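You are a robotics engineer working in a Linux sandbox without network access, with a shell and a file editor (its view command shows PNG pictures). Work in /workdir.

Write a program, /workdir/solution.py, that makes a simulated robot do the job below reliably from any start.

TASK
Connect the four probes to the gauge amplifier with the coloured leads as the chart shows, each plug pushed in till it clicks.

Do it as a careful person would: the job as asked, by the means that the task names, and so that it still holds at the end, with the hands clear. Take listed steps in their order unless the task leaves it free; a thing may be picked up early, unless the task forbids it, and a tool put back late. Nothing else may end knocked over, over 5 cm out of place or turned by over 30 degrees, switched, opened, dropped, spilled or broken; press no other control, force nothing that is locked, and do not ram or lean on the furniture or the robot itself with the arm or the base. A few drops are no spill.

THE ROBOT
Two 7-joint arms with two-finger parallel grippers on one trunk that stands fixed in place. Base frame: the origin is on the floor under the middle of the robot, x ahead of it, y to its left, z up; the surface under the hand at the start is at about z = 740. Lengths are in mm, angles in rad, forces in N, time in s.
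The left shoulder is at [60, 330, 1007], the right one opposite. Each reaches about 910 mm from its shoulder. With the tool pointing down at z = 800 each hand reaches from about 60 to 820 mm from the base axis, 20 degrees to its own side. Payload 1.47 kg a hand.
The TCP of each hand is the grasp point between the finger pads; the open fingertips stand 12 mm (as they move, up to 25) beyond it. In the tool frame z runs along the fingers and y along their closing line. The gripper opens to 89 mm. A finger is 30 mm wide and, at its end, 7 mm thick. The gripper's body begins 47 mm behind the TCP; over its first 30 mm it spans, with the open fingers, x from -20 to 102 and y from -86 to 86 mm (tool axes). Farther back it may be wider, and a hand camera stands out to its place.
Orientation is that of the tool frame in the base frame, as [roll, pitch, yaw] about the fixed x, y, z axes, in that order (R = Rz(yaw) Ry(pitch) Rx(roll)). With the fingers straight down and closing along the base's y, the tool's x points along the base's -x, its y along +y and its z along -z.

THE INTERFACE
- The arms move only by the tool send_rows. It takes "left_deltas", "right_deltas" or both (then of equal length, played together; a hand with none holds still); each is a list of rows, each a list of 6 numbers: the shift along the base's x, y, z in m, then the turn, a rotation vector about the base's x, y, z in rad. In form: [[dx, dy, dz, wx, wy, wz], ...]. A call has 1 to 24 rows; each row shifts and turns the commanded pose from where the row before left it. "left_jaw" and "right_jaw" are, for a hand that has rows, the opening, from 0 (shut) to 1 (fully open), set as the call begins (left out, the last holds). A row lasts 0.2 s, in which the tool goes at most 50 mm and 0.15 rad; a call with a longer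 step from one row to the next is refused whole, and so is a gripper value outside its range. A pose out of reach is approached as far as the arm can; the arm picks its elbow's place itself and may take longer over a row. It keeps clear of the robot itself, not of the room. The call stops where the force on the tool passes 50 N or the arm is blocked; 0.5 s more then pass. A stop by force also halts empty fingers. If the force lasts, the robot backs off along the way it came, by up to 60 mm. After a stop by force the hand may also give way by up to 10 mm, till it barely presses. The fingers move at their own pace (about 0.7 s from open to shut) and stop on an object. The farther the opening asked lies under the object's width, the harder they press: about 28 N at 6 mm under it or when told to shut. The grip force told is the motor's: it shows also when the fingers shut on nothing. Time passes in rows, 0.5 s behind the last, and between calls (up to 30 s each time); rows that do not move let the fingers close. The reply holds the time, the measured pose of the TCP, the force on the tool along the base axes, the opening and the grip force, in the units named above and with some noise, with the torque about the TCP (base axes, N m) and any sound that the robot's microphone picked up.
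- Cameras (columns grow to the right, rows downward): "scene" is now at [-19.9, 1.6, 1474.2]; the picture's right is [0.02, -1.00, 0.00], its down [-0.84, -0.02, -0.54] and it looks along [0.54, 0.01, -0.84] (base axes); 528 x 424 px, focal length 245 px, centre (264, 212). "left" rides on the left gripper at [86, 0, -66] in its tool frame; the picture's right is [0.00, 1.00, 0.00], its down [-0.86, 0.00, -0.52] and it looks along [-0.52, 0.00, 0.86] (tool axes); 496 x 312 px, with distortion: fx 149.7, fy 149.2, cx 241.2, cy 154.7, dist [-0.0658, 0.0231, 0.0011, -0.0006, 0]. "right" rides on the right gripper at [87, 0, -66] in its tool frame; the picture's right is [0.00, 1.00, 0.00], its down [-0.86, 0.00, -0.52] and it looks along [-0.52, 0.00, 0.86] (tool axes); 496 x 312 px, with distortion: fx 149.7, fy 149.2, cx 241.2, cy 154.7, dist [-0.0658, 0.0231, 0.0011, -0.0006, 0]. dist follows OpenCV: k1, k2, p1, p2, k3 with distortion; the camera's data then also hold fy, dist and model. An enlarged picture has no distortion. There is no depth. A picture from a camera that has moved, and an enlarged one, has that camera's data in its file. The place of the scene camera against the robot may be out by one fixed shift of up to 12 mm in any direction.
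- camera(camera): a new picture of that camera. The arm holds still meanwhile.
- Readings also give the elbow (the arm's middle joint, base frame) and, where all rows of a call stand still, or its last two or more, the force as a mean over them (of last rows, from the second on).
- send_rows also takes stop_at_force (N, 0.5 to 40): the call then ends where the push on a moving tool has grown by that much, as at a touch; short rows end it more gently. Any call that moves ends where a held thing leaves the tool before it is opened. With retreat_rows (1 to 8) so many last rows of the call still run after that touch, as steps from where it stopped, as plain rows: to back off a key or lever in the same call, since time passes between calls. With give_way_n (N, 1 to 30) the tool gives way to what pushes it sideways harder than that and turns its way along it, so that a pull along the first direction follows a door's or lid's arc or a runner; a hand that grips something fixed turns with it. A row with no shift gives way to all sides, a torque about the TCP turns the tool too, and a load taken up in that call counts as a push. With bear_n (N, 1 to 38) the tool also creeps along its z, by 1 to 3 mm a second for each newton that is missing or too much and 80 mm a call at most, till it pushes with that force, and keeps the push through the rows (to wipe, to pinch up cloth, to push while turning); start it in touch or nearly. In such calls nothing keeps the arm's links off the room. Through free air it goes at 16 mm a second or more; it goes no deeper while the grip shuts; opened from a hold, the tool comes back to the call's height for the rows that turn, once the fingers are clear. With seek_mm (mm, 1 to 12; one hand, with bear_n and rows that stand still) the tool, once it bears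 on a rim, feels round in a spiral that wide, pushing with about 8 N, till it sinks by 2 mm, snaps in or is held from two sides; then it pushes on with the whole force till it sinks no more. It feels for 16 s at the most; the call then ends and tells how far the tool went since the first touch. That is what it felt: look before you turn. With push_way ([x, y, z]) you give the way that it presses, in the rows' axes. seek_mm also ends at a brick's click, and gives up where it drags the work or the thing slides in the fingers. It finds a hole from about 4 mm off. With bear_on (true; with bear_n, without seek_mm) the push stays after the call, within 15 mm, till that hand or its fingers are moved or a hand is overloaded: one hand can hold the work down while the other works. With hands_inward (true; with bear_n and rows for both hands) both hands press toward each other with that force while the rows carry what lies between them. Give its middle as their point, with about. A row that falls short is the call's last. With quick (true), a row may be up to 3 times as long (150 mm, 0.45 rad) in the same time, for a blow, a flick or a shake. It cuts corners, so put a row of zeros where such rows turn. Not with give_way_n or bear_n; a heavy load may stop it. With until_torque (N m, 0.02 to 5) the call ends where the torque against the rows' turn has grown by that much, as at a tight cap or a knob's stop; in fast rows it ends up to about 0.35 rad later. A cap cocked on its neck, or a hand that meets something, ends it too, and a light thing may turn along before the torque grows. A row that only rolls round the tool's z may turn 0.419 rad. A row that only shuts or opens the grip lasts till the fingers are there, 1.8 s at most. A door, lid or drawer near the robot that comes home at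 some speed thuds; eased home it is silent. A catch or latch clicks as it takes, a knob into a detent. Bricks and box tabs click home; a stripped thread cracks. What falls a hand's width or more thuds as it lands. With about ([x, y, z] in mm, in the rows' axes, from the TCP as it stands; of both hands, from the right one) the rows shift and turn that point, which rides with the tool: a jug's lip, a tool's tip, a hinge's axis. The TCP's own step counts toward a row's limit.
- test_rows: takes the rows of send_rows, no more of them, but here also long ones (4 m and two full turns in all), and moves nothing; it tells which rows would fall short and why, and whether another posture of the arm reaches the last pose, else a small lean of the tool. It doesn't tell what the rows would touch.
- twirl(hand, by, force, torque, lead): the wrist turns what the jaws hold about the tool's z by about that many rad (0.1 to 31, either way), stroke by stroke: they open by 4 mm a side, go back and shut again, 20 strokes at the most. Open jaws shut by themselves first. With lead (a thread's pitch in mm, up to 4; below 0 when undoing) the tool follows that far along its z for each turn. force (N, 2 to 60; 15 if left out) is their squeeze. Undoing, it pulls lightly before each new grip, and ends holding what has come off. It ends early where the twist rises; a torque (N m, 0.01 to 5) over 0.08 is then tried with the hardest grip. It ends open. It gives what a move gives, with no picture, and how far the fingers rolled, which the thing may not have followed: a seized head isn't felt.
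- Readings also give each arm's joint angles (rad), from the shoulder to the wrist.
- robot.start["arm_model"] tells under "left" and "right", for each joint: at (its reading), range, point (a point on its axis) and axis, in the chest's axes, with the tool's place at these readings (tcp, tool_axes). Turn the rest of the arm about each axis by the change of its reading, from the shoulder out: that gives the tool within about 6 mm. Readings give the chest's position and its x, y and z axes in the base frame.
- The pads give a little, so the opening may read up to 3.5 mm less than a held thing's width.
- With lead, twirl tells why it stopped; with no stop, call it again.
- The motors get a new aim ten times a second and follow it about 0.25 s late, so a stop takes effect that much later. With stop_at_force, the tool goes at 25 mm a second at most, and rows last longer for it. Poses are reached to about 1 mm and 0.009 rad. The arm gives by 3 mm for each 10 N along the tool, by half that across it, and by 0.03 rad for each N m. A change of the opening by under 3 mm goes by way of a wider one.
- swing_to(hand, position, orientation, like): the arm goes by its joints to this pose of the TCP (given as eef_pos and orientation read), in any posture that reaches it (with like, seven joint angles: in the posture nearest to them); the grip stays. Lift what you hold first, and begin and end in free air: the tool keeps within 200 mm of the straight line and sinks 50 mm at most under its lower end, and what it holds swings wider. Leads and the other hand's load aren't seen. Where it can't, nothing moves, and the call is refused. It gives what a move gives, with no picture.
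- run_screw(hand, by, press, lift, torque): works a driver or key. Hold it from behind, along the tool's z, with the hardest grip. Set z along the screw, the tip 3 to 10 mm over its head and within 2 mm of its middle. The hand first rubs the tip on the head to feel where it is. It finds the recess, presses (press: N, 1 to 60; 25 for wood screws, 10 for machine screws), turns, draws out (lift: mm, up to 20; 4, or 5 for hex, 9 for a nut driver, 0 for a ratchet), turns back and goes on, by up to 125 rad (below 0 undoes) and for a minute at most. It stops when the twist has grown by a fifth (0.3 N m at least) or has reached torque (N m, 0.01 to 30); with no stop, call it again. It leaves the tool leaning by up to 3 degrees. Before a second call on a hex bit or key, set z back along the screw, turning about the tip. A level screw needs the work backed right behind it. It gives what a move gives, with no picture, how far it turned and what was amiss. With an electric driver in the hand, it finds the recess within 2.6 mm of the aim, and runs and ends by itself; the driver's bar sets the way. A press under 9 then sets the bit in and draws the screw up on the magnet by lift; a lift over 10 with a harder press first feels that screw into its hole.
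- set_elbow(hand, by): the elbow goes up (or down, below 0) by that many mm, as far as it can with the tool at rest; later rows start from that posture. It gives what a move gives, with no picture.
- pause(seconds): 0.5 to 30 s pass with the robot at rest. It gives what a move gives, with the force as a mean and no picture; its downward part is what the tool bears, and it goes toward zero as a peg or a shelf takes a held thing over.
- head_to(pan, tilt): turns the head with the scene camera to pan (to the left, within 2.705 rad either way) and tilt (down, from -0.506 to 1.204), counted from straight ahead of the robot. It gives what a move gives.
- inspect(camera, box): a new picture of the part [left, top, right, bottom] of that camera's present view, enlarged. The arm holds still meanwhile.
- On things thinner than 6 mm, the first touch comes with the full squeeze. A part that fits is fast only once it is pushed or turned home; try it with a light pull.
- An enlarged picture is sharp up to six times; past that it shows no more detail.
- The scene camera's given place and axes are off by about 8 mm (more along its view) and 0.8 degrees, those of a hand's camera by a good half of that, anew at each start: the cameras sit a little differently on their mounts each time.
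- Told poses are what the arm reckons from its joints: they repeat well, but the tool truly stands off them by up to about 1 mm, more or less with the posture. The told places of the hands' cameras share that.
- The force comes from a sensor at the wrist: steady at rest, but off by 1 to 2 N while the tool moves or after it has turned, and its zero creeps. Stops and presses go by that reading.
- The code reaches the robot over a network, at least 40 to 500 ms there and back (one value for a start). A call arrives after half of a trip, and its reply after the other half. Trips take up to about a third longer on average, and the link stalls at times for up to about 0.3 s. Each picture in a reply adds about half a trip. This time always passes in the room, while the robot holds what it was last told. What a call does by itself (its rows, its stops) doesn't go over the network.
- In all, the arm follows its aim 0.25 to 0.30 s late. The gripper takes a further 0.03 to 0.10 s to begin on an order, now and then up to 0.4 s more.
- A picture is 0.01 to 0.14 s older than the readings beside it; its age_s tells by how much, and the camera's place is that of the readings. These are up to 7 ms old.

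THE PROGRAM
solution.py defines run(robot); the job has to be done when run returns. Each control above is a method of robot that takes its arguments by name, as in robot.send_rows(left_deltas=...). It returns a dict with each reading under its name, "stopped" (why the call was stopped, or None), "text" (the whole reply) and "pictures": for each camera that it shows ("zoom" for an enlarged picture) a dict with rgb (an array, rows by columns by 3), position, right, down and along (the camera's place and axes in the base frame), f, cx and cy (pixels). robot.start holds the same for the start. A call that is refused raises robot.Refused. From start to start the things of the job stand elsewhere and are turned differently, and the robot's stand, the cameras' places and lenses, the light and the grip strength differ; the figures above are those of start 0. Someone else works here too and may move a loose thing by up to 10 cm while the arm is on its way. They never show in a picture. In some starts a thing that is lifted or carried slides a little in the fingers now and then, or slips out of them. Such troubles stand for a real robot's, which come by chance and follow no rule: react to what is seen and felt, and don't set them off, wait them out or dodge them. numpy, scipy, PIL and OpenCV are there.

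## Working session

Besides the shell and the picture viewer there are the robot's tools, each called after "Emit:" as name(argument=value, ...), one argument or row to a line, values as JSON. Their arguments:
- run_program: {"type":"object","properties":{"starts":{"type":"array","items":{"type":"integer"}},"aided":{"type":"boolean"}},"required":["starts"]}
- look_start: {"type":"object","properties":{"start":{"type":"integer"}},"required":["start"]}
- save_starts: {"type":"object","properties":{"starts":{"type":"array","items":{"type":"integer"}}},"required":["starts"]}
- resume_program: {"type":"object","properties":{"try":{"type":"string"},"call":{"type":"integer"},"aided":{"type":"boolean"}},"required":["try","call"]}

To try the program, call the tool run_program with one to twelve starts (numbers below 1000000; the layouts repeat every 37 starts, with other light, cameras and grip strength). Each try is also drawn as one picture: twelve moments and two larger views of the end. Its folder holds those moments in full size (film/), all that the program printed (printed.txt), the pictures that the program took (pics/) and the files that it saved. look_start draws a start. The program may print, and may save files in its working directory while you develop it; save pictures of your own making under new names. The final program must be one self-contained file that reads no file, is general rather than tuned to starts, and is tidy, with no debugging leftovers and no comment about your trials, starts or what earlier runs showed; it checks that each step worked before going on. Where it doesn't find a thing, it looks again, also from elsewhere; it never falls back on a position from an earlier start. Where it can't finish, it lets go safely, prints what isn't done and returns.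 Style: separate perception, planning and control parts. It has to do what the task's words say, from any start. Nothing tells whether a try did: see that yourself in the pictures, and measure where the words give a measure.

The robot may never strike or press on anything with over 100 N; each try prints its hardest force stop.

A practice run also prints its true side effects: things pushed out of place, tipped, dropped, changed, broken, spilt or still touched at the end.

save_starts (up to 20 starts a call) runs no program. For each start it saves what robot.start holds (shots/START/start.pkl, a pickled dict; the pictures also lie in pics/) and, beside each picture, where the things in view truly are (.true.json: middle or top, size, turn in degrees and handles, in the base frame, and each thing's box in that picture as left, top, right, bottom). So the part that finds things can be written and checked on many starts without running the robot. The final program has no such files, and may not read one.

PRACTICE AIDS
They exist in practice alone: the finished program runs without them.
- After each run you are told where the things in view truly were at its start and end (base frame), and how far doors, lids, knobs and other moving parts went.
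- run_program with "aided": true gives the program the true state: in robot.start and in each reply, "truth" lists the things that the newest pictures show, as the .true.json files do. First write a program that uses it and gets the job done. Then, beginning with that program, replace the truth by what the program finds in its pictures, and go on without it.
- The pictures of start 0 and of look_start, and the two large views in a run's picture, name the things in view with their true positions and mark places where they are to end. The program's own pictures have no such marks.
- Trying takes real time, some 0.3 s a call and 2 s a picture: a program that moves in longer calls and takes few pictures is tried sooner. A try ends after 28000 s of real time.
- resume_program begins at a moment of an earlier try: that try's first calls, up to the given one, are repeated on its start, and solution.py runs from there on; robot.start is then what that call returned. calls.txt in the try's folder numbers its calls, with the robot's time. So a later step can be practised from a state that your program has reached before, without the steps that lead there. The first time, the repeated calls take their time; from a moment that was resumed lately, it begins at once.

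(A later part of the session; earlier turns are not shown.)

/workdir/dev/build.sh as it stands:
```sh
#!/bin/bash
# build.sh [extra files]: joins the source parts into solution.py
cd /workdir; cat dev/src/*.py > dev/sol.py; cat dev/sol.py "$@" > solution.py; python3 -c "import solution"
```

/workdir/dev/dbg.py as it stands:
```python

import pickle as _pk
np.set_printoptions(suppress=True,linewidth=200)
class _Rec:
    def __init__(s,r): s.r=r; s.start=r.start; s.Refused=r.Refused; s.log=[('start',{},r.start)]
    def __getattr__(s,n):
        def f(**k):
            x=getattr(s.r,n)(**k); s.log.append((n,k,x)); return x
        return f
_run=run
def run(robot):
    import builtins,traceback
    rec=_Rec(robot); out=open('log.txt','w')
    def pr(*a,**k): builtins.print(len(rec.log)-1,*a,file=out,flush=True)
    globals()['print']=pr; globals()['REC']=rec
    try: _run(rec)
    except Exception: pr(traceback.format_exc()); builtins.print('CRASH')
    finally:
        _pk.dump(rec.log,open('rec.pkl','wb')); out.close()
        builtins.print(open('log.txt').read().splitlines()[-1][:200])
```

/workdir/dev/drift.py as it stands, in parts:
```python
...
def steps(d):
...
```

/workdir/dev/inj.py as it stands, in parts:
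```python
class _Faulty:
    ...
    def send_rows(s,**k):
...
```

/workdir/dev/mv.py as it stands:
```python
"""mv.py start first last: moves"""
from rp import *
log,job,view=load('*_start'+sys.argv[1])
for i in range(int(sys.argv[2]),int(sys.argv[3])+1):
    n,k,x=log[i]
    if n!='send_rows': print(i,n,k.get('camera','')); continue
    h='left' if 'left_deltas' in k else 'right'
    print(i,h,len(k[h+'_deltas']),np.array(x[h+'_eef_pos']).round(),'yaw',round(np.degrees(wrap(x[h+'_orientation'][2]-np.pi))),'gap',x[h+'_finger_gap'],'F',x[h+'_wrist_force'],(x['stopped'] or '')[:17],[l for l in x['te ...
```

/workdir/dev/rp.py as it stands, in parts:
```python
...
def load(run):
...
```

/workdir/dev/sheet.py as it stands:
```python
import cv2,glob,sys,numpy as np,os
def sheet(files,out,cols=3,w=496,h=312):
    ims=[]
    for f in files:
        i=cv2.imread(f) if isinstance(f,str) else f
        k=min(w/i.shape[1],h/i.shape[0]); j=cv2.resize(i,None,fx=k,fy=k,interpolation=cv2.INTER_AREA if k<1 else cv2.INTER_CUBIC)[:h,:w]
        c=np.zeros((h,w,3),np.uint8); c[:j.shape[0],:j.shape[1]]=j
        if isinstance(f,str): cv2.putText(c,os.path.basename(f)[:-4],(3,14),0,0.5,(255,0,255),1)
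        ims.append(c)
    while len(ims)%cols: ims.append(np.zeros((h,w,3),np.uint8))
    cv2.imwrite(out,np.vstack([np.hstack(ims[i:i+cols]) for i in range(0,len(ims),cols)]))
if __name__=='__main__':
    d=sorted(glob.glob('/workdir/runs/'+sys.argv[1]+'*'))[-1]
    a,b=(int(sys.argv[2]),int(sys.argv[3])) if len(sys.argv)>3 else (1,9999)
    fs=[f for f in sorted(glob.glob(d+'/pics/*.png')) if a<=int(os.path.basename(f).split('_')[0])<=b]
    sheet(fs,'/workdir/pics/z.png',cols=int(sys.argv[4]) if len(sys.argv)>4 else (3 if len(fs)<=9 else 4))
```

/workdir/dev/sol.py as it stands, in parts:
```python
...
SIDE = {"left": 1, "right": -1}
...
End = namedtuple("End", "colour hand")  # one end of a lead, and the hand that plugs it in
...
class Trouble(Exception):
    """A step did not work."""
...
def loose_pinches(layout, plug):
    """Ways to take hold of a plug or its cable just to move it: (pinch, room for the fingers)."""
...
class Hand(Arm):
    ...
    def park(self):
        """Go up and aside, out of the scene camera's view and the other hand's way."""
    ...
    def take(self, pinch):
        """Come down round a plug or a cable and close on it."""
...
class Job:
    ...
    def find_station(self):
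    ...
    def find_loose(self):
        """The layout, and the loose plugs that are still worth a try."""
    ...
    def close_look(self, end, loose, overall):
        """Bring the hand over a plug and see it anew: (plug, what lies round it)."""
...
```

View /workdir/runs/024_start160/film.png

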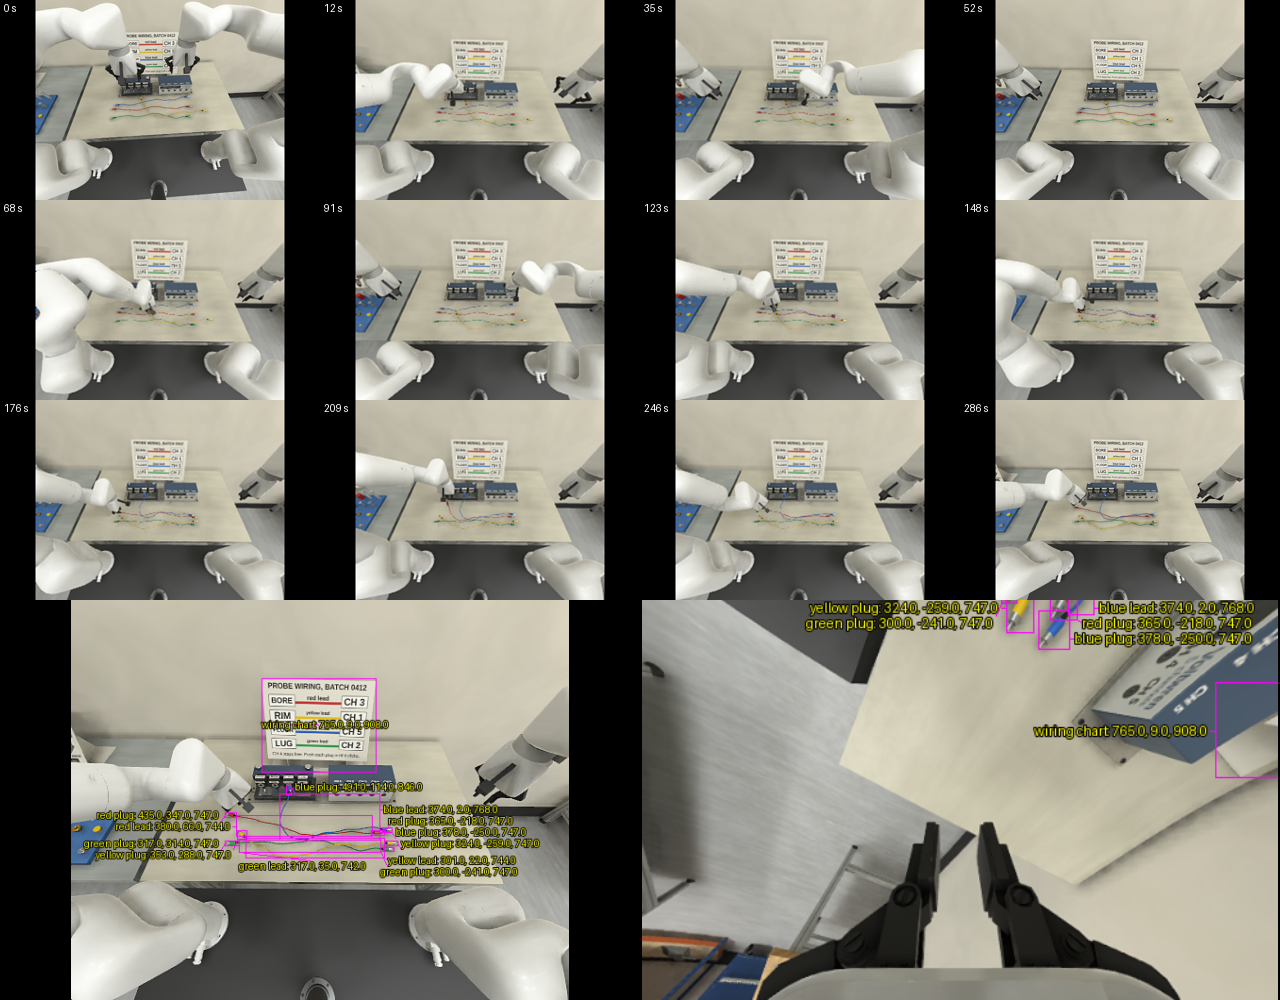

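```bash
cd /workdir/dev; python3 mv.py 160 126 136; python3 - <<'E'
import pickle,numpy as np
np.set_printoptions(suppress=True,precision=3)
log=pickle.load(open('/workdir/runs/024_start160/rec.pkl','rb'))
for i in range(128,137):
    n,k,x=log[i]; print(i,x['t'],(np.sum(k['left_deltas'],0)*[1000,1000,1000,1,1,1]).round(1),{a:b for a,b in k.items() if a!='left_deltas'},x['left_orientation'],x.get('left_joint angles'),x['left_torque'],x['stopped'])
print(log[129][2]['text'][:900])
E
sed -n '128,136p' ../runs/024_start160/calls.txt | cut -c1-200; cat ../runs/024_start160/printed.txt | cut -c1-300
```

```text
126 left 9 [441. 271. 765.] yaw 51 gap 24.2 F [0.0, -0.2, 0.2] stopped in row 7  []
127 left 1 [441. 271. 765.] yaw 51 gap 24.2 F [0.0, -0.1, 0.1]  []
128 left 1 [441. 270. 765.] yaw 51 gap 3.1 F [0.2, -0.1, -0.1]  []
129 left 7 [396. 303. 779.] yaw 51 gap 3.1 F [0.1, -0.5, -0.2]  []
130 left 6 [377. 270. 775.] yaw 47 gap 0.0 F [-12.7, 4.6, -8.4] stopped in row 6  []
131 left 1 [412. 259. 793.] yaw 47 gap 0.0 F [0.0, 0.3, 0.1]  []
132 left 4 [412. 259. 833.] yaw 47 gap 0.0 F [-0.2, 0.2, -0.2]  []
133 left 10 [ 385.  440. 1038.] yaw 56 gap 0.0 F [-0.1, 0.2, 0.0]  []
134 left 10 [412. 258. 834.] yaw 47 gap 0.0 F [0.1, 0.2, 0.0]  []
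135 left 10 [ 385.  439. 1038.] yaw 56 gap 0.0 F [0.0, 0.2, -0.3]  []
136 left 10 [413. 258. 834.] yaw 47 gap 0.0 F [-0.1, 0.1, 0.0]  []
128 235.0 [0. 0. 0. 0. 0. 0.] {'left_jaw': 0.0} [-3.14, 0.0, -2.248] [0.873, 0.19, -0.679, 2.553, 0.279, 0.452, -2.299] [0.02, 0.02, 0.0] None
129 237.1 [-44.7  31.9  14.    0.    0.   -0. ] {} [-3.138, -0.002, -2.248] [0.862, -0.045, -0.794, 2.726, -0.068, 0.447, -2.119] [0.05, 0.01, 0.0] None
130 239.4 [  0.   0. -14.   0.   0.   0.] {'stop_at_force': 6} [-2.964, -0.08, -2.313] [0.941, -0.112, -0.803, 2.84, 0.284, 0.295, -2.438] [-0.61, -1.21, 0.18] stopped in row 6 (left hand): the force on the tool passed its limit at 447 N (the readings are from after the stop); the commanded pose is now the measured one
131 245.6 [0. 0. 0. 0. 0. 0.] {'left_jaw': 0.2696629213483146} [-2.915, -0.005, -2.323] [0.927, -0.106, -0.764, 2.798, 0.239, 0.243, -2.391] [-0.04, 0.01, 0.0] None
132 247.1 [ 0.  0. 40.  0.  0.  0.] {} [-2.915, -0.005, -2.323] [0.737, -0.272, -0.628, 2.784, -0.052, 0.4, -2.166] [-0.02, -0.03, 0.01] None
133 249.8 [-27.4 180.3 204.8   0.2   0.1   0.2] {} [-3.096, 0.073, -2.161] [0.393, -0.648, -0.543, 2.337, -0.36, 1.312, -2.15] [-0.03, -0.02, -0.01] None
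134 252.5 [  27.4 -180.3 -204.8   -0.2   -0.1   -0.2] {} [-2.923, -0.007, -2.323] [0.691, -0.26, -0.572, 2.777, -0.017, 0.412, -2.185] [-0.02, 0.01, 0.0] None
135 255.2 [-27.4 180.3 204.8   0.2   0.1   0.2] {} [-3.093, 0.075, -2.161] [0.382, -0.651, -0.532, 2.342, -0.356, 1.307, -2.152] [-0.04, 0.0, -0.01] None
136 257.9 [  27.4 -180.3 -204.8   -0.2   -0.1   -0.2] {} [-2.921, -0.007, -2.321] [0.682, -0.258, -0.564, 2.777, -0.009, 0.41, -2.19] [-0.02, -0.01, 0.01] None
t: 237.1
left_eef_pos: [396.3, 302.6, 779.4]
left_orientation: [-3.138, -0.002, -2.248]
left_wrist_force: [0.1, -0.5, -0.2]
left_torque: [0.05, 0.01, 0.0]
left_finger_gap: 3.1
left_grip_force: 28.5
left_joint angles: [0.862, -0.045, -0.794, 2.726, -0.068, 0.447, -2.119]
left_elbow: [104.2, 336.0, 1301.0]
right_eef_pos: [349.1, -450.3, 1020.2]
right_orientation: [-3.136, -0.002, 2.136]
right_wrist_force: [1.1, 0.6, -0.3]
right_torque: [-0.11, 0.13, 0.04]
right_finger_gap: 0.0
right_grip_force: 22.9
right_joint angles: [0.244, -0.658, -0.49, 2.391, -0.3, 1.363, -2.227]
right_elbow: [-71.9, -387.8, 1267.0]
left joints allow a turn about the tool's z of: [0.873, -5.061]
chest position: [-0.0, -0.1, 1007.0]
chest axes: [[1.0, 0.0, -0.0001], [0.0, 1.0, 0.0001], [0.0001, -0.0001, 1.0]]
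head pan, tilt: [0.002, 0.949]
128 233.0 s send_rows
129 233.9 s send_rows
130 235.0 s send_rows
131 237.1 s send_rows
132 239.4 s send_rows
133 245.6 s send_rows
134 247.1 s send_rows
135 249.8 s send_rows
136 252.5 s send_rows
149 Not done: the left arm cannot get clear. Still to be plugged in: the red lead at the probes, the yellow lead at the probes, the green lead at the probes, the red lead at the amplifier, the yellow 
```

```bash
cd /workdir; cat > solution.py <<'E'
def run(robot):
    def show(r): print(r['t'],r['left_eef_pos'],r['left_wrist_force'],r['left_finger_gap'],r['left_joint angles'],r['stopped'] and r['stopped'][:90])
    show(robot.start)
    robot.inspect(camera='left',box=[120,120,400,296])
    robot.inspect(camera='scene',box=[100,170,260,290])
    r=robot.send_rows(left_deltas=[[0,0,-0.002,0,0,0]]*4,stop_at_force=6); show(r)
    for i in range(6):
        r=robot.send_rows(left_deltas=[[0,0,-0.001,0,0,0]],stop_at_force=6); show(r)
        if r['stopped']: break
    robot.inspect(camera='left',box=[120,120,400,296])
E
```

```text
(no output)
```

Emit:
resume_program(
  try="024_start160",
  call=131,
  aided=true,
)

```text
start 160: the program ran to its end; ended at 245 s after 10 calls; force stops 0; side effects: pw red lead is still touched; picture: runs/025_start160/film.png
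truly, at the start (base frame, mm): red lead middle [383.0, 27.0, 742.0]; red plug middle [390.0, 313.0, 747.0], turned 178.0 degrees; red plug middle [380.0, -258.0, 747.0], turned 0.0 degrees; yellow lead middle [348.0, -93.0, 744.0]; yellow plug middle [481.0, 111.0, 749.0], turned 64.0 degrees; yellow plug middle [339.0, -369.0, 747.0], turned 0.0 degrees; blue lead middle [445.0, 18.0, 742.0]; blue plug middle [425.0, 295.0, 747.0], turned -177.0 degrees; blue plug middle [470.0, -259.0, 747.0], turned 6.0 degrees; green lead middle [321.0, 33.0, 742.0]; green plug middle [318.0, 308.0, 747.0], turned -170.0 degrees; green plug middle [300.0, -241.0, 747.0], turned 6.0 degrees; wiring chart middle [765.0, 9.0, 908.0], turned -92.0 degrees
truly, at the end (base frame, mm): red lead middle [363.0, 71.0, 743.0]; red plug middle [426.0, 341.0, 747.0], turned 149.0 degrees; red plug middle [359.0, -214.0, 747.0], turned 6.0 degrees; yellow lead middle [301.0, 22.0, 744.0]; yellow plug middle [353.0, 288.0, 747.0], turned -66.0 degrees; yellow plug middle [324.0, -259.0, 747.0], turned -177.0 degrees; blue lead middle [373.0, 3.0, 768.0]; blue plug middle [491.0, 114.0, 846.0], turned 84.0 degrees; blue plug middle [381.0, -248.0, 747.0], turned 173.0 degrees; green lead middle [317.0, 35.0, 742.0]; green plug middle [317.0, 314.0, 747.0], turned 172.0 degrees; green plug middle [300.0, -241.0, 747.0], turned 6.0 degrees
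237.1 [396.4, 302.6, 779.4] [0.1, -0.5, -0.2] 3.1 [0.862, -0.045, -0.794, 2.726, -0.068, 0.447, -2.119] None
239.1 [396.7, 302.5, 771.1] [0.1, 0.1, -0.3] 3.1 [0.871, -0.002, -0.791, 2.728, 0.002, 0.414, -2.171] None
240.0 [396.5, 302.7, 770.5] [-0.2, 0.0, 0.0] 3.1 [0.873, 0.003, -0.791, 2.728, 0.012, 0.41, -2.178] None
240.9 [396.6, 302.7, 769.1] [-0.2, -0.3, -0.2] 3.1 [0.873, 0.009, -0.789, 2.728, 0.023, 0.407, -2.185] None
241.8 [396.5, 302.4, 768.1] [-0.1, 0.1, -0.1] 3.1 [0.873, 0.014, -0.787, 2.728, 0.031, 0.401, -2.192] None
242.7 [396.5, 302.5, 768.0] [0.0, 0.1, -0.3] 3.1 [0.873, 0.014, -0.787, 2.728, 0.031, 0.401, -2.192] None
243.6 [396.2, 302.7, 767.1] [0.1, -0.2, -0.2] 3.1 [0.873, 0.019, -0.785, 2.728, 0.042, 0.398, -2.199] None
244.5 [396.1, 302.7, 765.7] [-0.8, -0.3, -1.0] 3.1 [0.874, 0.026, -0.784, 2.73, 0.054, 0.393, -2.208] None
```

```bash
cd /workdir; ls runs/025_start160/pics; python3 - <<'E'
import sys,glob,cv2
sys.path.insert(0,'dev')
from sheet import sheet
sheet([cv2.imread(f) for f in sorted(glob.glob('runs/025_start160/pics/*zoom*.png'))[-3:]],'pics/z.png',3,520,330)
import pickle
log=pickle.load(open('/workdir/runs/024_start160/rec.pkl','rb'))
open('solution.py','w').write(f'''
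def run(robot):
    def show(r): print(r['t'],r['left_eef_pos'],r['left_wrist_force'],r['left_finger_gap'],r['stopped'] and r['stopped'][:90])
    show(robot.send_rows(**{log[130][1]!r}))
''')
E
```

```text
161_zoom.json
161_zoom.png
162_zoom.json
162_zoom.png
170_zoom.json
170_zoom.png
```

View /workdir/pics/z.png

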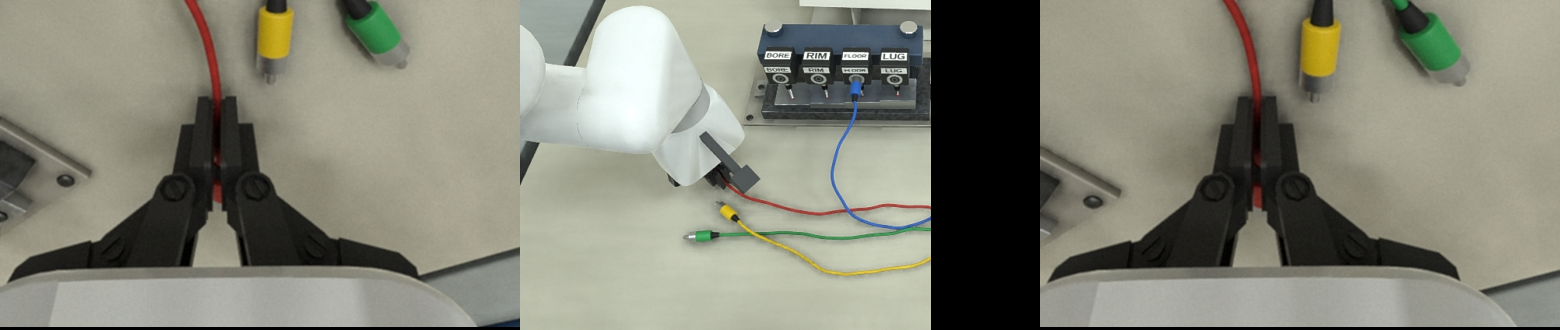

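Emit:
resume_program(
  try="024_start160",
  call=131,
  aided=true,
)

```text
start 160: the program ran to its end; ended at 239 s after 1 calls; force stops 0; side effects: pw red lead is still touched; picture: runs/026_start160/film.png
truly, at the start (base frame, mm): red lead middle [383.0, 27.0, 742.0]; red plug middle [390.0, 313.0, 747.0], turned 178.0 degrees; red plug middle [380.0, -258.0, 747.0], turned 0.0 degrees; yellow lead middle [348.0, -93.0, 744.0]; yellow plug middle [481.0, 111.0, 749.0], turned 64.0 degrees; yellow plug middle [339.0, -369.0, 747.0], turned 0.0 degrees; blue lead middle [445.0, 18.0, 742.0]; blue plug middle [425.0, 295.0, 747.0], turned -177.0 degrees; blue plug middle [470.0, -259.0, 747.0], turned 6.0 degrees; green lead middle [321.0, 33.0, 742.0]; green plug middle [318.0, 308.0, 747.0], turned -170.0 degrees; green plug middle [300.0, -241.0, 747.0], turned 6.0 degrees; wiring chart middle [765.0, 9.0, 908.0], turned -92.0 degrees
truly, at the end (base frame, mm): red lead middle [363.0, 71.0, 743.0]; red plug middle [426.0, 341.0, 747.0], turned 148.0 degrees; red plug middle [360.0, -214.0, 747.0], turned 3.0 degrees; yellow lead middle [301.0, 22.0, 744.0]; yellow plug middle [353.0, 288.0, 747.0], turned -66.0 degrees; yellow plug middle [324.0, -259.0, 747.0], turned -177.0 degrees; blue lead middle [374.0, 3.0, 768.0]; blue plug middle [491.0, 114.0, 846.0], turned 84.0 degrees; blue plug middle [382.0, -248.0, 747.0], turned 172.0 degrees; green lead middle [317.0, 35.0, 742.0]; green plug middle [317.0, 314.0, 747.0], turned 172.0 degrees; green plug middle [300.0, -241.0, 747.0], turned 6.0 degrees
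239.0 [396.3, 302.4, 765.8] [0.7, 0.7, -0.1] 3.1 None
```

```bash
cd /workdir; cat > solution.py <<'E'
import numpy as np
def run(robot):
    rng=np.random.default_rng(0); r=robot.start; F=[]
    def go(z,n,xy=(0,0),**k):
        nonlocal r,aim
        r=robot.send_rows(left_deltas=[[xy[0]/n/1000,xy[1]/n/1000,(z-aim)/n/1000,0,0,0]]*n,**k); aim=z
        if r['stopped']: aim=r['left_eef_pos'][2]
        F.append(np.linalg.norm(r['left_wrist_force']))
        if r['stopped'] and ('limit' in r['stopped'] or 'left the' in r['stopped']):
            print(i,z,r['left_eef_pos'],r['stopped'][:100]); return True
    aim=779.4
    for i in range(110):
        if go(rng.uniform(764.6,766),3,stop_at_force=6) or go(772,1,(3*(-1)**i,2*(-1)**i)): break
    print(i,np.round(np.sort(F)[-5:],1),r['left_finger_gap'])
E
```

```text
(no output)
```

Emit:
resume_program(
  try="024_start160",
  call=131,
  aided=true,
)

```text
start 160: the program ran to its end; ended at 323 s after 75 calls; force stops 1, the hardest at 59 N; side effects: pw red lead is still touched; picture: runs/027_start160/film.png
truly, at the start (base frame, mm): red lead middle [383.0, 27.0, 742.0]; red plug middle [390.0, 313.0, 747.0], turned 178.0 degrees; red plug middle [380.0, -258.0, 747.0], turned 0.0 degrees; yellow lead middle [348.0, -93.0, 744.0]; yellow plug middle [481.0, 111.0, 749.0], turned 64.0 degrees; yellow plug middle [339.0, -369.0, 747.0], turned 0.0 degrees; blue lead middle [445.0, 18.0, 742.0]; blue plug middle [425.0, 295.0, 747.0], turned -177.0 degrees; blue plug middle [470.0, -259.0, 747.0], turned 6.0 degrees; green lead middle [321.0, 33.0, 742.0]; green plug middle [318.0, 308.0, 747.0], turned -170.0 degrees; green plug middle [300.0, -241.0, 747.0], turned 6.0 degrees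; wiring chart middle [765.0, 9.0, 908.0], turned -92.0 degrees
truly, at the end (base frame, mm): red lead middle [364.0, 73.0, 743.0]; red plug middle [430.0, 342.0, 747.0], turned 149.0 degrees; red plug middle [353.0, -212.0, 747.0], turned 3.0 degrees; yellow lead middle [301.0, 22.0, 744.0]; yellow plug middle [353.0, 288.0, 747.0], turned -66.0 degrees; yellow plug middle [324.0, -259.0, 747.0], turned -177.0 degrees; blue lead middle [372.0, 0.0, 768.0]; blue plug middle [491.0, 114.0, 846.0], turned 82.0 degrees; blue plug middle [384.0, -252.0, 747.0], turned 178.0 degrees; green lead middle [317.0, 35.0, 742.0]; green plug middle [317.0, 314.0, 747.0], turned 172.0 degrees; green plug middle [300.0, -241.0, 747.0], turned 6.0 degrees
37 765.8452829680886 [399.1, 304.1, 765.5] stopped in row 3 (left hand): the force on the tool passed its limit at 59 N (the readings are from 
37 [1.1 1.2 1.2 2.  2.3] 3.1
```

```bash
cd /workdir; cat > dev/x2.py <<'E'
import numpy as np
def run(robot):
    rng=np.random.default_rng(SEED); r=robot.start; home=np.array(r['left_eef_pos']); aim=home.copy()
    def go(p,n,**k):
        nonlocal r,aim
        p=np.array(p,float); r=robot.send_rows(left_deltas=[list((p-aim)/n/1000)+[0,0,0]]*n,**k); aim=p
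        if r['stopped']: aim=np.array(r['left_eef_pos'])
        return r['stopped']
    def cycles(name,n,xy,lo,hi,**k):
        S=[];T=0
        for i in range(n):
            p=xy+rng.uniform(-2,2,2); z=rng.uniform(lo,hi)
            for s in (go([*p,hi+5],1,**k),go([*p,z],3,stop_at_force=6)):
                if s and 'limit' in s: S.append((i,round(z,1),r['left_eef_pos'][2],s.split('limit at')[1][:6]))
                elif s: T+=1
            if np.linalg.norm(np.array(r['left_eef_pos'])-aim)>5 or np.linalg.norm(aim[:2]-xy)>8: break
        print(name,i+1,'touch stops',T,'spikes',S,r['left_finger_gap']); go([*aim[:2],780],2)
    PLAN
E
sed 's/SEED/1/; s/PLAN/cycles("held high",70,home[:2],768,769); go([*home[:2],800],3,left_jaw=0.2); go([400,400,800],5); cycles("empty 3mm",120,np.array([400,400]),764.6,766,left_jaw=0.036); cycles("empty 12mm",120,np.array([400,400]),764.0,766,left_jaw=0.135)/' dev/x2.py > solution.py
```

```text
(no output)
```

Emit:
resume_program(
  try="024_start160",
  call=131,
  aided=true,
)

```text
start 160: the program ran to its end; ended at 942 s after 625 calls; force stops 0; side effects: none; picture: runs/028_start160/film.png
truly, at the start (base frame, mm): red lead middle [383.0, 27.0, 742.0]; red plug middle [390.0, 313.0, 747.0], turned 178.0 degrees; red plug middle [380.0, -258.0, 747.0], turned 0.0 degrees; yellow lead middle [348.0, -93.0, 744.0]; yellow plug middle [481.0, 111.0, 749.0], turned 64.0 degrees; yellow plug middle [339.0, -369.0, 747.0], turned 0.0 degrees; blue lead middle [445.0, 18.0, 742.0]; blue plug middle [425.0, 295.0, 747.0], turned -177.0 degrees; blue plug middle [470.0, -259.0, 747.0], turned 6.0 degrees; green lead middle [321.0, 33.0, 742.0]; green plug middle [318.0, 308.0, 747.0], turned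 -170.0 degrees; green plug middle [300.0, -241.0, 747.0], turned 6.0 degrees; wiring chart middle [765.0, 9.0, 908.0], turned -92.0 degrees
truly, at the end (base frame, mm): red lead middle [360.0, 73.0, 743.0]; red plug middle [409.0, 351.0, 747.0], turned -24.0 degrees; red plug middle [359.0, -212.0, 747.0], turned 25.0 degrees; yellow lead middle [301.0, 22.0, 744.0]; yellow plug middle [353.0, 288.0, 747.0], turned -66.0 degrees; yellow plug middle [324.0, -259.0, 747.0], turned -177.0 degrees; blue lead middle [373.0, 3.0, 768.0]; blue plug middle [491.0, 114.0, 846.0], turned 84.0 degrees; blue plug middle [381.0, -248.0, 747.0], turned 173.0 degrees; green lead middle [317.0, 35.0, 742.0]; green plug middle [317.0, 314.0, 747.0], turned 172.0 degrees; green plug middle [300.0, -241.0, 747.0], turned 6.0 degrees; rest post middle [435.0, 810.0, 778.0], turned -90.0 degrees; data tag middle [360.0, 810.0, 757.0], turned -90.0 degrees
held high 70 touch stops 0 spikes [] 3.1
empty 3mm 120 touch stops 1 spikes [] 2.3
empty 12mm 120 touch stops 38 spikes [] 11.7
```

```bash
cd /workdir; cat > dev/x3.py <<'E'

def run(robot):
    import builtins; globals()['print']=lambda *a,**k:None
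    job=Job(robot); rng=np.random.default_rng(3)
    for h in job.hands.values(): h.park()
    job.find_station(); layout,loose=job.find_loose()
    for n,h in job.hands.items():
        end=End('yellow',n); plug,L=job.close_look(end,loose,layout)
        P=[(p,r) for p,r in loose_pinches(L,plug) if p.width<7 and p.gap>20 and np.linalg.norm(p.place-plug.centre)<80]
        p=max(P,key=lambda x:min(x[1],8))[0]; h.take(p)
    z=0.0
    def go(to,n=1,jaw=None,xy=(0,0),**k):
        nonlocal z
        rows=[[xy[0]/n/1000,xy[1]/n/1000,(to-z)/n/1000,0,0,0]]*n; z=to
        if jaw is not None: k.update(left_jaw=jaw/89,right_jaw=jaw/89)
        r=robot.send_rows(left_deltas=rows,right_deltas=rows,**k)
        F.append(max(np.linalg.norm(r[h+'_wrist_force']) for h in SIDE)); G[:]=[r[h+'_finger_gap'] for h in SIDE]
        if r['stopped']: raise Trouble(f"{to:.1f} {r['stopped'][:90]}")
    G=[]
    try:
        name='pick'; F=[]; ok=0
        for i in range(45):
            go(12); ok+=sum(g>2 for g in G); go(4); go(4,jaw=14); go(0,2); go(0,jaw=0)
        builtins.print(name,ok,round(max(F)))
        for name,jaw in (('soft',2.0),('hard',0.0)):
            F=[]; go(0,jaw=12); go(0,jaw=jaw)
            for i in range(70):
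                go(5,xy=np.array([3,2])*(-1)**i); go(rng.uniform(-1,0.6),2)
            builtins.print(name,G,round(max(F)))
    except Trouble as t: builtins.print(name,i,t)
E
dev/build.sh dev/x3.py
```

```text
(no output)
```

Emit:
run_program(
  starts=[1,3,5,10,20],
  aided=true,
)

```text
start 1: the program ran to its end; ended at 623 s after 558 calls; force stops 0; side effects: pw yellow lead is still touched; picture: runs/029_start1/film.png
truly, at the start (base frame, mm): red lead middle [481.0, -24.0, 742.0]; red plug middle [475.0, 262.0, 747.0], turned -179.0 degrees; red plug middle [491.0, -309.0, 747.0], turned 2.0 degrees; yellow lead middle [363.0, 18.0, 742.0]; yellow plug middle [346.0, 304.0, 747.0], turned 7.0 degrees; yellow plug middle [380.0, -267.0, 747.0], turned 7.0 degrees; blue lead middle [551.0, -106.0, 744.0]; blue plug middle [585.0, 165.0, 747.0], turned 163.0 degrees; blue plug middle [559.0, -383.0, 747.0], turned 4.0 degrees; green lead middle [544.0, 64.0, 743.0]; green plug middle [539.0, 340.0, 747.0], turned 0.0 degrees; green plug middle [575.0, -205.0, 747.0], turned -149.0 degrees
truly, at the end (base frame, mm): red lead middle [481.0, -24.0, 742.0]; red plug middle [475.0, 262.0, 747.0], turned -179.0 degrees; red plug middle [491.0, -309.0, 747.0], turned 2.0 degrees; yellow lead middle [361.0, 20.0, 743.0]; yellow plug middle [341.0, 304.0, 747.0], turned -2.0 degrees; yellow plug middle [383.0, -264.0, 747.0], turned -2.0 degrees; blue lead middle [551.0, -106.0, 744.0]; blue plug middle [585.0, 165.0, 747.0], turned 163.0 degrees; blue plug middle [559.0, -383.0, 747.0], turned 4.0 degrees; green lead middle [544.0, 64.0, 743.0]; green plug middle [539.0, 340.0, 747.0], turned 0.0 degrees; green plug middle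 [575.0, -205.0, 747.0], turned -149.0 degrees
pick 90 2
soft [3.6, 3.6] 2
hard [3.2, 3.2] 3

start 3: the program ran to its end; ended at 359 s after 326 calls; force stops 1, the hardest at 456 N; side effects: pw yellow lead b is still touched; pw yellow lead is still touched; picture: runs/029_start3/film.png
truly, at the start (base frame, mm): red lead middle [479.0, 43.0, 743.0]; red plug middle [528.0, 325.0, 747.0], turned 161.0 degrees; red plug middle [440.0, -238.0, 747.0], turned 176.0 degrees; yellow lead middle [346.0, 71.0, 742.0]; yellow plug middle [379.0, 355.0, 747.0], turned -3.0 degrees; yellow plug middle [313.0, -213.0, 747.0], turned -3.0 degrees; blue lead middle [464.0, -32.0, 743.0]; blue plug middle [427.0, 240.0, 747.0], turned 8.0 degrees; blue plug middle [461.0, -307.0, 747.0], turned 1.0 degrees; green lead middle [436.0, 92.0, 742.0]; green plug middle [489.0, 365.0, 747.0], turned 164.0 degrees; green plug middle [390.0, -181.0, 747.0], turned -6.0 degrees
truly, at the end (base frame, mm): red lead middle [479.0, 43.0, 743.0]; red plug middle [528.0, 325.0, 747.0], turned 161.0 degrees; red plug middle [440.0, -238.0, 747.0], turned 176.0 degrees; yellow lead middle [307.0, 76.0, 744.0]; yellow plug middle [316.0, 360.0, 747.0], turned -10.0 degrees; yellow plug middle [325.0, -210.0, 749.0], turned -176.0 degrees; blue lead middle [464.0, -32.0, 743.0]; blue plug middle [427.0, 240.0, 747.0], turned 8.0 degrees; blue plug middle [461.0, -307.0, 747.0], turned 1.0 degrees; green lead middle [436.0, 92.0, 742.0]; green plug middle [489.0, 365.0, 747.0], turned 164.0 degrees; green plug middle [390.0, -181.0, 747.0], turned -6.0 degrees; wiring chart middle [807.0, -30.0, 908.0], turned -90.0 degrees
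pick 90 5
soft 24 0.4 stopped in row 2 (left hand): the force on the tool passed its limit at 456 N (the reading

start 5: the program ran to its end; ended at 648 s after 558 calls; force stops 0; side effects: pw yellow lead b is still touched; pw yellow lead is still touched; picture: runs/029_start5/film.png
truly, at the start (base frame, mm): red lead middle [495.0, 204.0, 742.0]; red plug middle [564.0, 482.0, 747.0], turned 165.0 degrees; red plug middle [425.0, -72.0, 747.0], turned -14.0 degrees; yellow lead middle [319.0, 192.0, 742.0]; yellow plug middle [320.0, 478.0, 747.0], turned 4.0 degrees; yellow plug middle [319.0, -94.0, 747.0], turned 4.0 degrees; blue lead middle [450.0, 153.0, 744.0]; blue plug middle [436.0, 428.0, 747.0], turned 177.0 degrees; blue plug middle [469.0, -123.0, 747.0], turned 3.0 degrees; green lead middle [418.0, 144.0, 742.0]; green plug middle [492.0, 409.0, 747.0], turned 163.0 degrees; green plug middle [359.0, -126.0, 747.0], turned -13.0 degrees; wiring chart middle [809.0, 90.0, 908.0], turned -90.0 degrees
truly, at the end (base frame, mm): red lead middle [495.0, 204.0, 742.0]; red plug middle [564.0, 482.0, 747.0], turned 165.0 degrees; red plug middle [425.0, -72.0, 747.0], turned -14.0 degrees; yellow lead middle [320.0, 194.0, 743.0]; yellow plug middle [324.0, -92.0, 747.0], turned -1.0 degrees; blue lead middle [450.0, 153.0, 744.0]; blue plug middle [436.0, 428.0, 747.0], turned 177.0 degrees; blue plug middle [469.0, -123.0, 747.0], turned 3.0 degrees; green lead middle [418.0, 144.0, 742.0]; green plug middle [492.0, 409.0, 747.0], turned 163.0 degrees; green plug middle [359.0, -126.0, 747.0], turned -13.0 degrees
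pick 90 3
soft [3.7, 3.7] 6
hard [3.7, 3.1] 2

start 10: the program ran to its end; ended at 594 s after 559 calls; force stops 0; side effects: pw yellow lead b is still touched; pw yellow lead is still touched; picture: runs/029_start10/film.png
truly, at the start (base frame, mm): red lead middle [577.0, 56.0, 742.0]; red plug middle [605.0, 341.0, 747.0], turned 176.0 degrees; red plug middle [565.0, -229.0, 747.0], turned -3.0 degrees; yellow lead middle [356.0, 27.0, 742.0]; yellow plug middle [371.0, 312.0, 747.0], turned 1.0 degrees; yellow plug middle [342.0, -259.0, 747.0], turned 1.0 degrees; blue lead middle [510.0, -162.0, 743.0]; blue plug middle [541.0, 115.0, 747.0], turned 174.0 degrees; blue plug middle [481.0, -437.0, 747.0], turned -5.0 degrees; green lead middle [505.0, -58.0, 742.0]; green plug middle [504.0, 221.0, 747.0], turned 175.0 degrees; green plug middle [509.0, -335.0, 747.0], turned 0.0 degrees; wiring chart middle [866.0, -72.0, 908.0], turned -91.0 degrees
truly, at the end (base frame, mm): red lead middle [577.0, 56.0, 742.0]; red plug middle [605.0, 341.0, 747.0], turned 176.0 degrees; red plug middle [565.0, -229.0, 747.0], turned -3.0 degrees; yellow lead middle [357.0, 30.0, 743.0]; yellow plug middle [368.0, 316.0, 747.0], turned -24.0 degrees; yellow plug middle [348.0, -255.0, 747.0], turned -4.0 degrees; blue lead middle [510.0, -162.0, 743.0]; blue plug middle [541.0, 115.0, 747.0], turned 174.0 degrees; blue plug middle [481.0, -437.0, 747.0], turned -5.0 degrees; green lead middle [505.0, -58.0, 742.0]; green plug middle [504.0, 221.0, 747.0], turned 175.0 degrees; green plug middle [509.0, -335.0, 747.0], turned 0.0 degrees
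pick 90 2
soft [3.7, 3.7] 1
hard [3.1, 3.1] 2

start 20: the program ran to its end; ended at 566 s after 558 calls; force stops 0; side effects: pw yellow lead a is still touched; pw yellow lead is still touched; picture: runs/029_start20/film.png
truly, at the start (base frame, mm): red lead middle [538.0, 0.0, 743.0]; red plug middle [524.0, 283.0, 747.0], turned -177.0 degrees; red plug middle [562.0, -284.0, 747.0], turned 2.0 degrees; yellow lead middle [364.0, -120.0, 743.0]; yellow plug middle [324.0, 161.0, 747.0], turned 10.0 degrees; yellow plug middle [416.0, -401.0, 747.0], turned 18.0 degrees; blue lead middle [522.0, -117.0, 743.0]; blue plug middle [547.0, 157.0, 747.0], turned 172.0 degrees; blue plug middle [510.0, -395.0, 747.0], turned -4.0 degrees; green lead middle [389.0, -33.0, 743.0]; green plug middle [375.0, 244.0, 747.0], turned 4.0 degrees; green plug middle [405.0, -307.0, 748.0], turned -155.0 degrees
truly, at the end (base frame, mm): red lead middle [538.0, 0.0, 743.0]; red plug middle [524.0, 283.0, 747.0], turned -177.0 degrees; red plug middle [562.0, -284.0, 747.0], turned 2.0 degrees; yellow lead middle [377.0, -125.0, 743.0]; yellow plug middle [321.0, 156.0, 748.0], turned 16.0 degrees; yellow plug middle [418.0, -407.0, 747.0], turned -156.0 degrees; blue lead middle [522.0, -117.0, 743.0]; blue plug middle [547.0, 157.0, 747.0], turned 172.0 degrees; blue plug middle [510.0, -395.0, 747.0], turned -4.0 degrees; green lead middle [399.0, -33.0, 743.0]; green plug middle [406.0, 245.0, 747.0], turned 2.0 degrees; green plug middle [410.0, -310.0, 747.0], turned -167.0 degrees
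pick 90 2
soft [6.8, 3.6] 4
hard [6.5, 3.6] 4
```

```bash
cd /workdir; sed 's/SEED/2/; s/PLAN/go([*home[:2],810],2); go([400,190,810],5); go([400,190,772],3); go([400,190,772],1,left_jaw=0.25); go([400,190,830],2); go([*home[:2],830],4); go([*home[:2],780],3); cycles("shut",170,home[:2],764.8,766,left_jaw=0.0); cycles("empty 24mm",130,home[:2],764.8,766.2,left_jaw=0.27)/' dev/x2.py > solution.py
```

```text
(no output)
```

Emit:
resume_program(
  try="024_start160",
  call=131,
  aided=true,
)

```text
start 160: the program ran to its end; ended at 912 s after 609 calls; force stops 0; side effects: none; picture: runs/030_start160/film.png
truly, at the start (base frame, mm): red lead middle [383.0, 27.0, 742.0]; red plug middle [390.0, 313.0, 747.0], turned 178.0 degrees; red plug middle [380.0, -258.0, 747.0], turned 0.0 degrees; yellow lead middle [348.0, -93.0, 744.0]; yellow plug middle [481.0, 111.0, 749.0], turned 64.0 degrees; yellow plug middle [339.0, -369.0, 747.0], turned 0.0 degrees; blue lead middle [445.0, 18.0, 742.0]; blue plug middle [425.0, 295.0, 747.0], turned -177.0 degrees; blue plug middle [470.0, -259.0, 747.0], turned 6.0 degrees; green lead middle [321.0, 33.0, 742.0]; green plug middle [318.0, 308.0, 747.0], turned -170.0 degrees; green plug middle [300.0, -241.0, 747.0], turned 6.0 degrees; wiring chart middle [765.0, 9.0, 908.0], turned -92.0 degrees
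truly, at the end (base frame, mm): red lead middle [337.0, 42.0, 744.0]; red plug middle [444.0, 209.0, 747.0], turned -83.0 degrees; red plug middle [363.0, -225.0, 747.0], turned 6.0 degrees; yellow lead middle [301.0, 22.0, 744.0]; yellow plug middle [353.0, 288.0, 747.0], turned -74.0 degrees; yellow plug middle [324.0, -260.0, 747.0], turned -176.0 degrees; blue lead middle [371.0, -15.0, 768.0]; blue plug middle [491.0, 114.0, 846.0], turned 83.0 degrees; blue plug middle [396.0, -270.0, 747.0], turned -174.0 degrees; green lead middle [316.0, 35.0, 742.0]; green plug middle [317.0, 314.0, 747.0], turned 171.0 degrees; green plug middle [300.0, -241.0, 747.0], turned 16.0 degrees
shut 170 touch stops 0 spikes [] 0.0
empty 24mm 130 touch stops 0 spikes [] 24.2
```

```bash
cd /workdir/dev; python3 mv.py 159 277 283;  python3 - <<'E'
import pickle,numpy as np
log=pickle.load(open('/workdir/runs/024_start159/rec.pkl','rb'))
for i in (278,279,280): print(log[i][2].get('left_joint angles'),log[i][2].get('left_orientation'))
print([l for l in log[280][2]['text'].splitlines() if 'reach' in l])
E
grep -A1 "yellow left" ../runs/024_start159/log.txt | head -3; grep push ../runs/024_start148/log.txt | tail -12 | cut -c1-90
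```

```text
277 left 12 [ 349.  450. 1020.] yaw 57 gap 23.6 F [-0.2, -1.0, 0.6]  []
278 inspect scene
279 inspect scene
280 left 12 [185. 324. 919.] yaw 88 gap 23.6 F [-0.5, -1.0, 0.3]  []
281 left 1 [185. 324. 919.] yaw 88 gap 23.6 F [-0.5, -0.9, 0.4]  []
282 left 4 [185. 324. 941.] yaw 88 gap 23.6 F [-0.7, -1.0, 0.7]  []
283 left 8 [ 350.  451. 1020.] yaw 57 gap 23.6 F [-0.5, -0.5, 0.5]  []
None None
None None
[-0.122, -1.538, 0.131, 3.049, 0.129, 1.625, -1.71] [-3.136, 0.004, -1.599]
["left hand out of reach, approached as far as the arm can: row 8 (row 8: the arm would meet the robot's body; short by 15.0 mm and 0.0 rad)"]
279 DBG --- yellow left None 1 1 491
280 The yellow lead, left end: the left arm stopped short.
--
300 DBG push [-23.   77.9 124.9] [-17.2   1.3   7.2] False False
301 DBG push [-22.9  77.8 124.9] [-23.9   1.7  10.1] True False
312 DBG push [-21.2   0.7  71.6] [-13.5   1.    4.9] False False
313 DBG push [-20.4   0.8  70.8] [-17.5   0.    7.9] False False
314 DBG push [-18.8   1.   70. ] [-18.8   0.1   7.3] False False
315 DBG push [-18.    1.1  69.7] [-24.   -1.2   8.2] True False
326 DBG push [-21.7  25.6 124.2] [-16.1   1.6   6.6] False False
327 DBG push [-21.   25.6 123.7] [-18.5   0.1   5.8] False False
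328 DBG push [-18.6  25.5 123.2] [-19.2   0.1   5.4] False False
329 DBG push [-16.1  25.5 122.4] [-20.5   0.2   4.9] True False
340 DBG push [-22.7  93.   71.4] [-15.6  -0.6   6.4] False False
341 DBG push [-22.5  93.1  71.3] [-21.   -1.7   8.8] True False
```

```bash
cd /workdir/dev; ./build.sh dev/dbg.py; cat > t36.py <<'E'
from drift import *
R=[]
for d in sorted(glob.glob('/workdir/runs/0[12][234578]_*')):
    if d.split('/')[-1][:3] not in ('015','017','018','022','023','024'): continue
    S=steps(d)
    for a,b in zip(S,S[1:]):
        for e,(p,yaw) in a['loose'].items():
            if e==a['end']: continue
            q=b['loose'].get(e,(np.array([999,0]),0))[0]
            if e[0]==a['end'][0] and a['did']=='in' and p[0]>150: R.append([570-np.linalg.norm(p-a['socket']),p[0],q[0]-p[0],e[1][0],d.split('/')[-1][1:3]])
            elif q[0]>235 and q[0]-p[0]>20: print(d[-8:],a['i'],a['end'],a['did'],e,p.round(),q.round())
for lo,hi in ((-100,60),(60,100),(100,130),(130,160),(160,190),(190,400)):
    print(lo,hi,' '.join(f'{r[1]:.0f}{r[2]:+.0f}{r[3]}{"*" if r[4]=="24" else ""}' for r in sorted(R,key=lambda r:r[1]) if lo<r[0]<=hi))
E
time python3 t36.py
```

```text
_start54 93 ('red', 'right') shift ('blue', 'right') [  85. -252.] [999   0]
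_start66 159 ('blue', 'right') shift ('red', 'right') [  99. -142.] [999   0]
_start92 127 ('red', 'left') in ('green', 'left') [ 65. 243.] [999   0]
_start94 161 ('green', 'right') in ('yellow', 'left') [313. 279.] [999   0]
start105 33 ('green', 'right') shift ('blue', 'right') [  96. -247.] [999   0]
start150 202 ('yellow', 'left') in ('blue', 'left') [204. 224.] [240. 209.]
start158 239 ('yellow', 'left') in ('blue', 'left') [139. 164.] [999   0]
-100 60 151+7l 151-1r 156+0l 166-2l* 187-10r 195-13r 212+2r 223-60r 230-2r 244-3r 280-6r 282-8r 285-60r
60 100 160+2l 166+2r 167+4l 173+1l 174+5l 184+8l 190-1l 191-10l 193-1l 197+2l 197-1l 201+16l* 203+2l 228-1l 234-0r 234+7l 234-0l 235-2l 241-1l 250-8r
100 130 159+2r* 183-5l 186+4r 189+1l* 191-2l 198+6l 200-1r 204+1l 215-10l 241-6r 242+0r 257+63l 257-25r 259-4l* 259-6l 260-1l 262-8r* 262-8r 266+3r 267-5l
130 160 165+6l 178+8r 191-11r 198+3r 199-1r 212+16l 215+0r 223-3r 227-2r 249-9l 262-7l 263-2l 263-1r
160 190 155+0r 159-3l 162-11l 222-2l 226+5r 226-2r 233+1r* 234+9r 245+75l* 246-13l 252-5l 260-1l 261+7r 280+33l
190 400 152-2r* 153-6l 154-6l 156+3r 156+13r* 157-11r 158+4l 164+10l 164+1r 165+26r 168+6r 175+23r 186-30r 187-9r 188-36r 191+81l 194+25r 194+5r 196-4r 203+1r 203-10l 206+12l 207+2r 211-18l 216-3l 228+3l 230-2l 235-14l 246+62l 270-3l
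real	5m26.474s
user	5m21.692s
sys	0m2.885s
```

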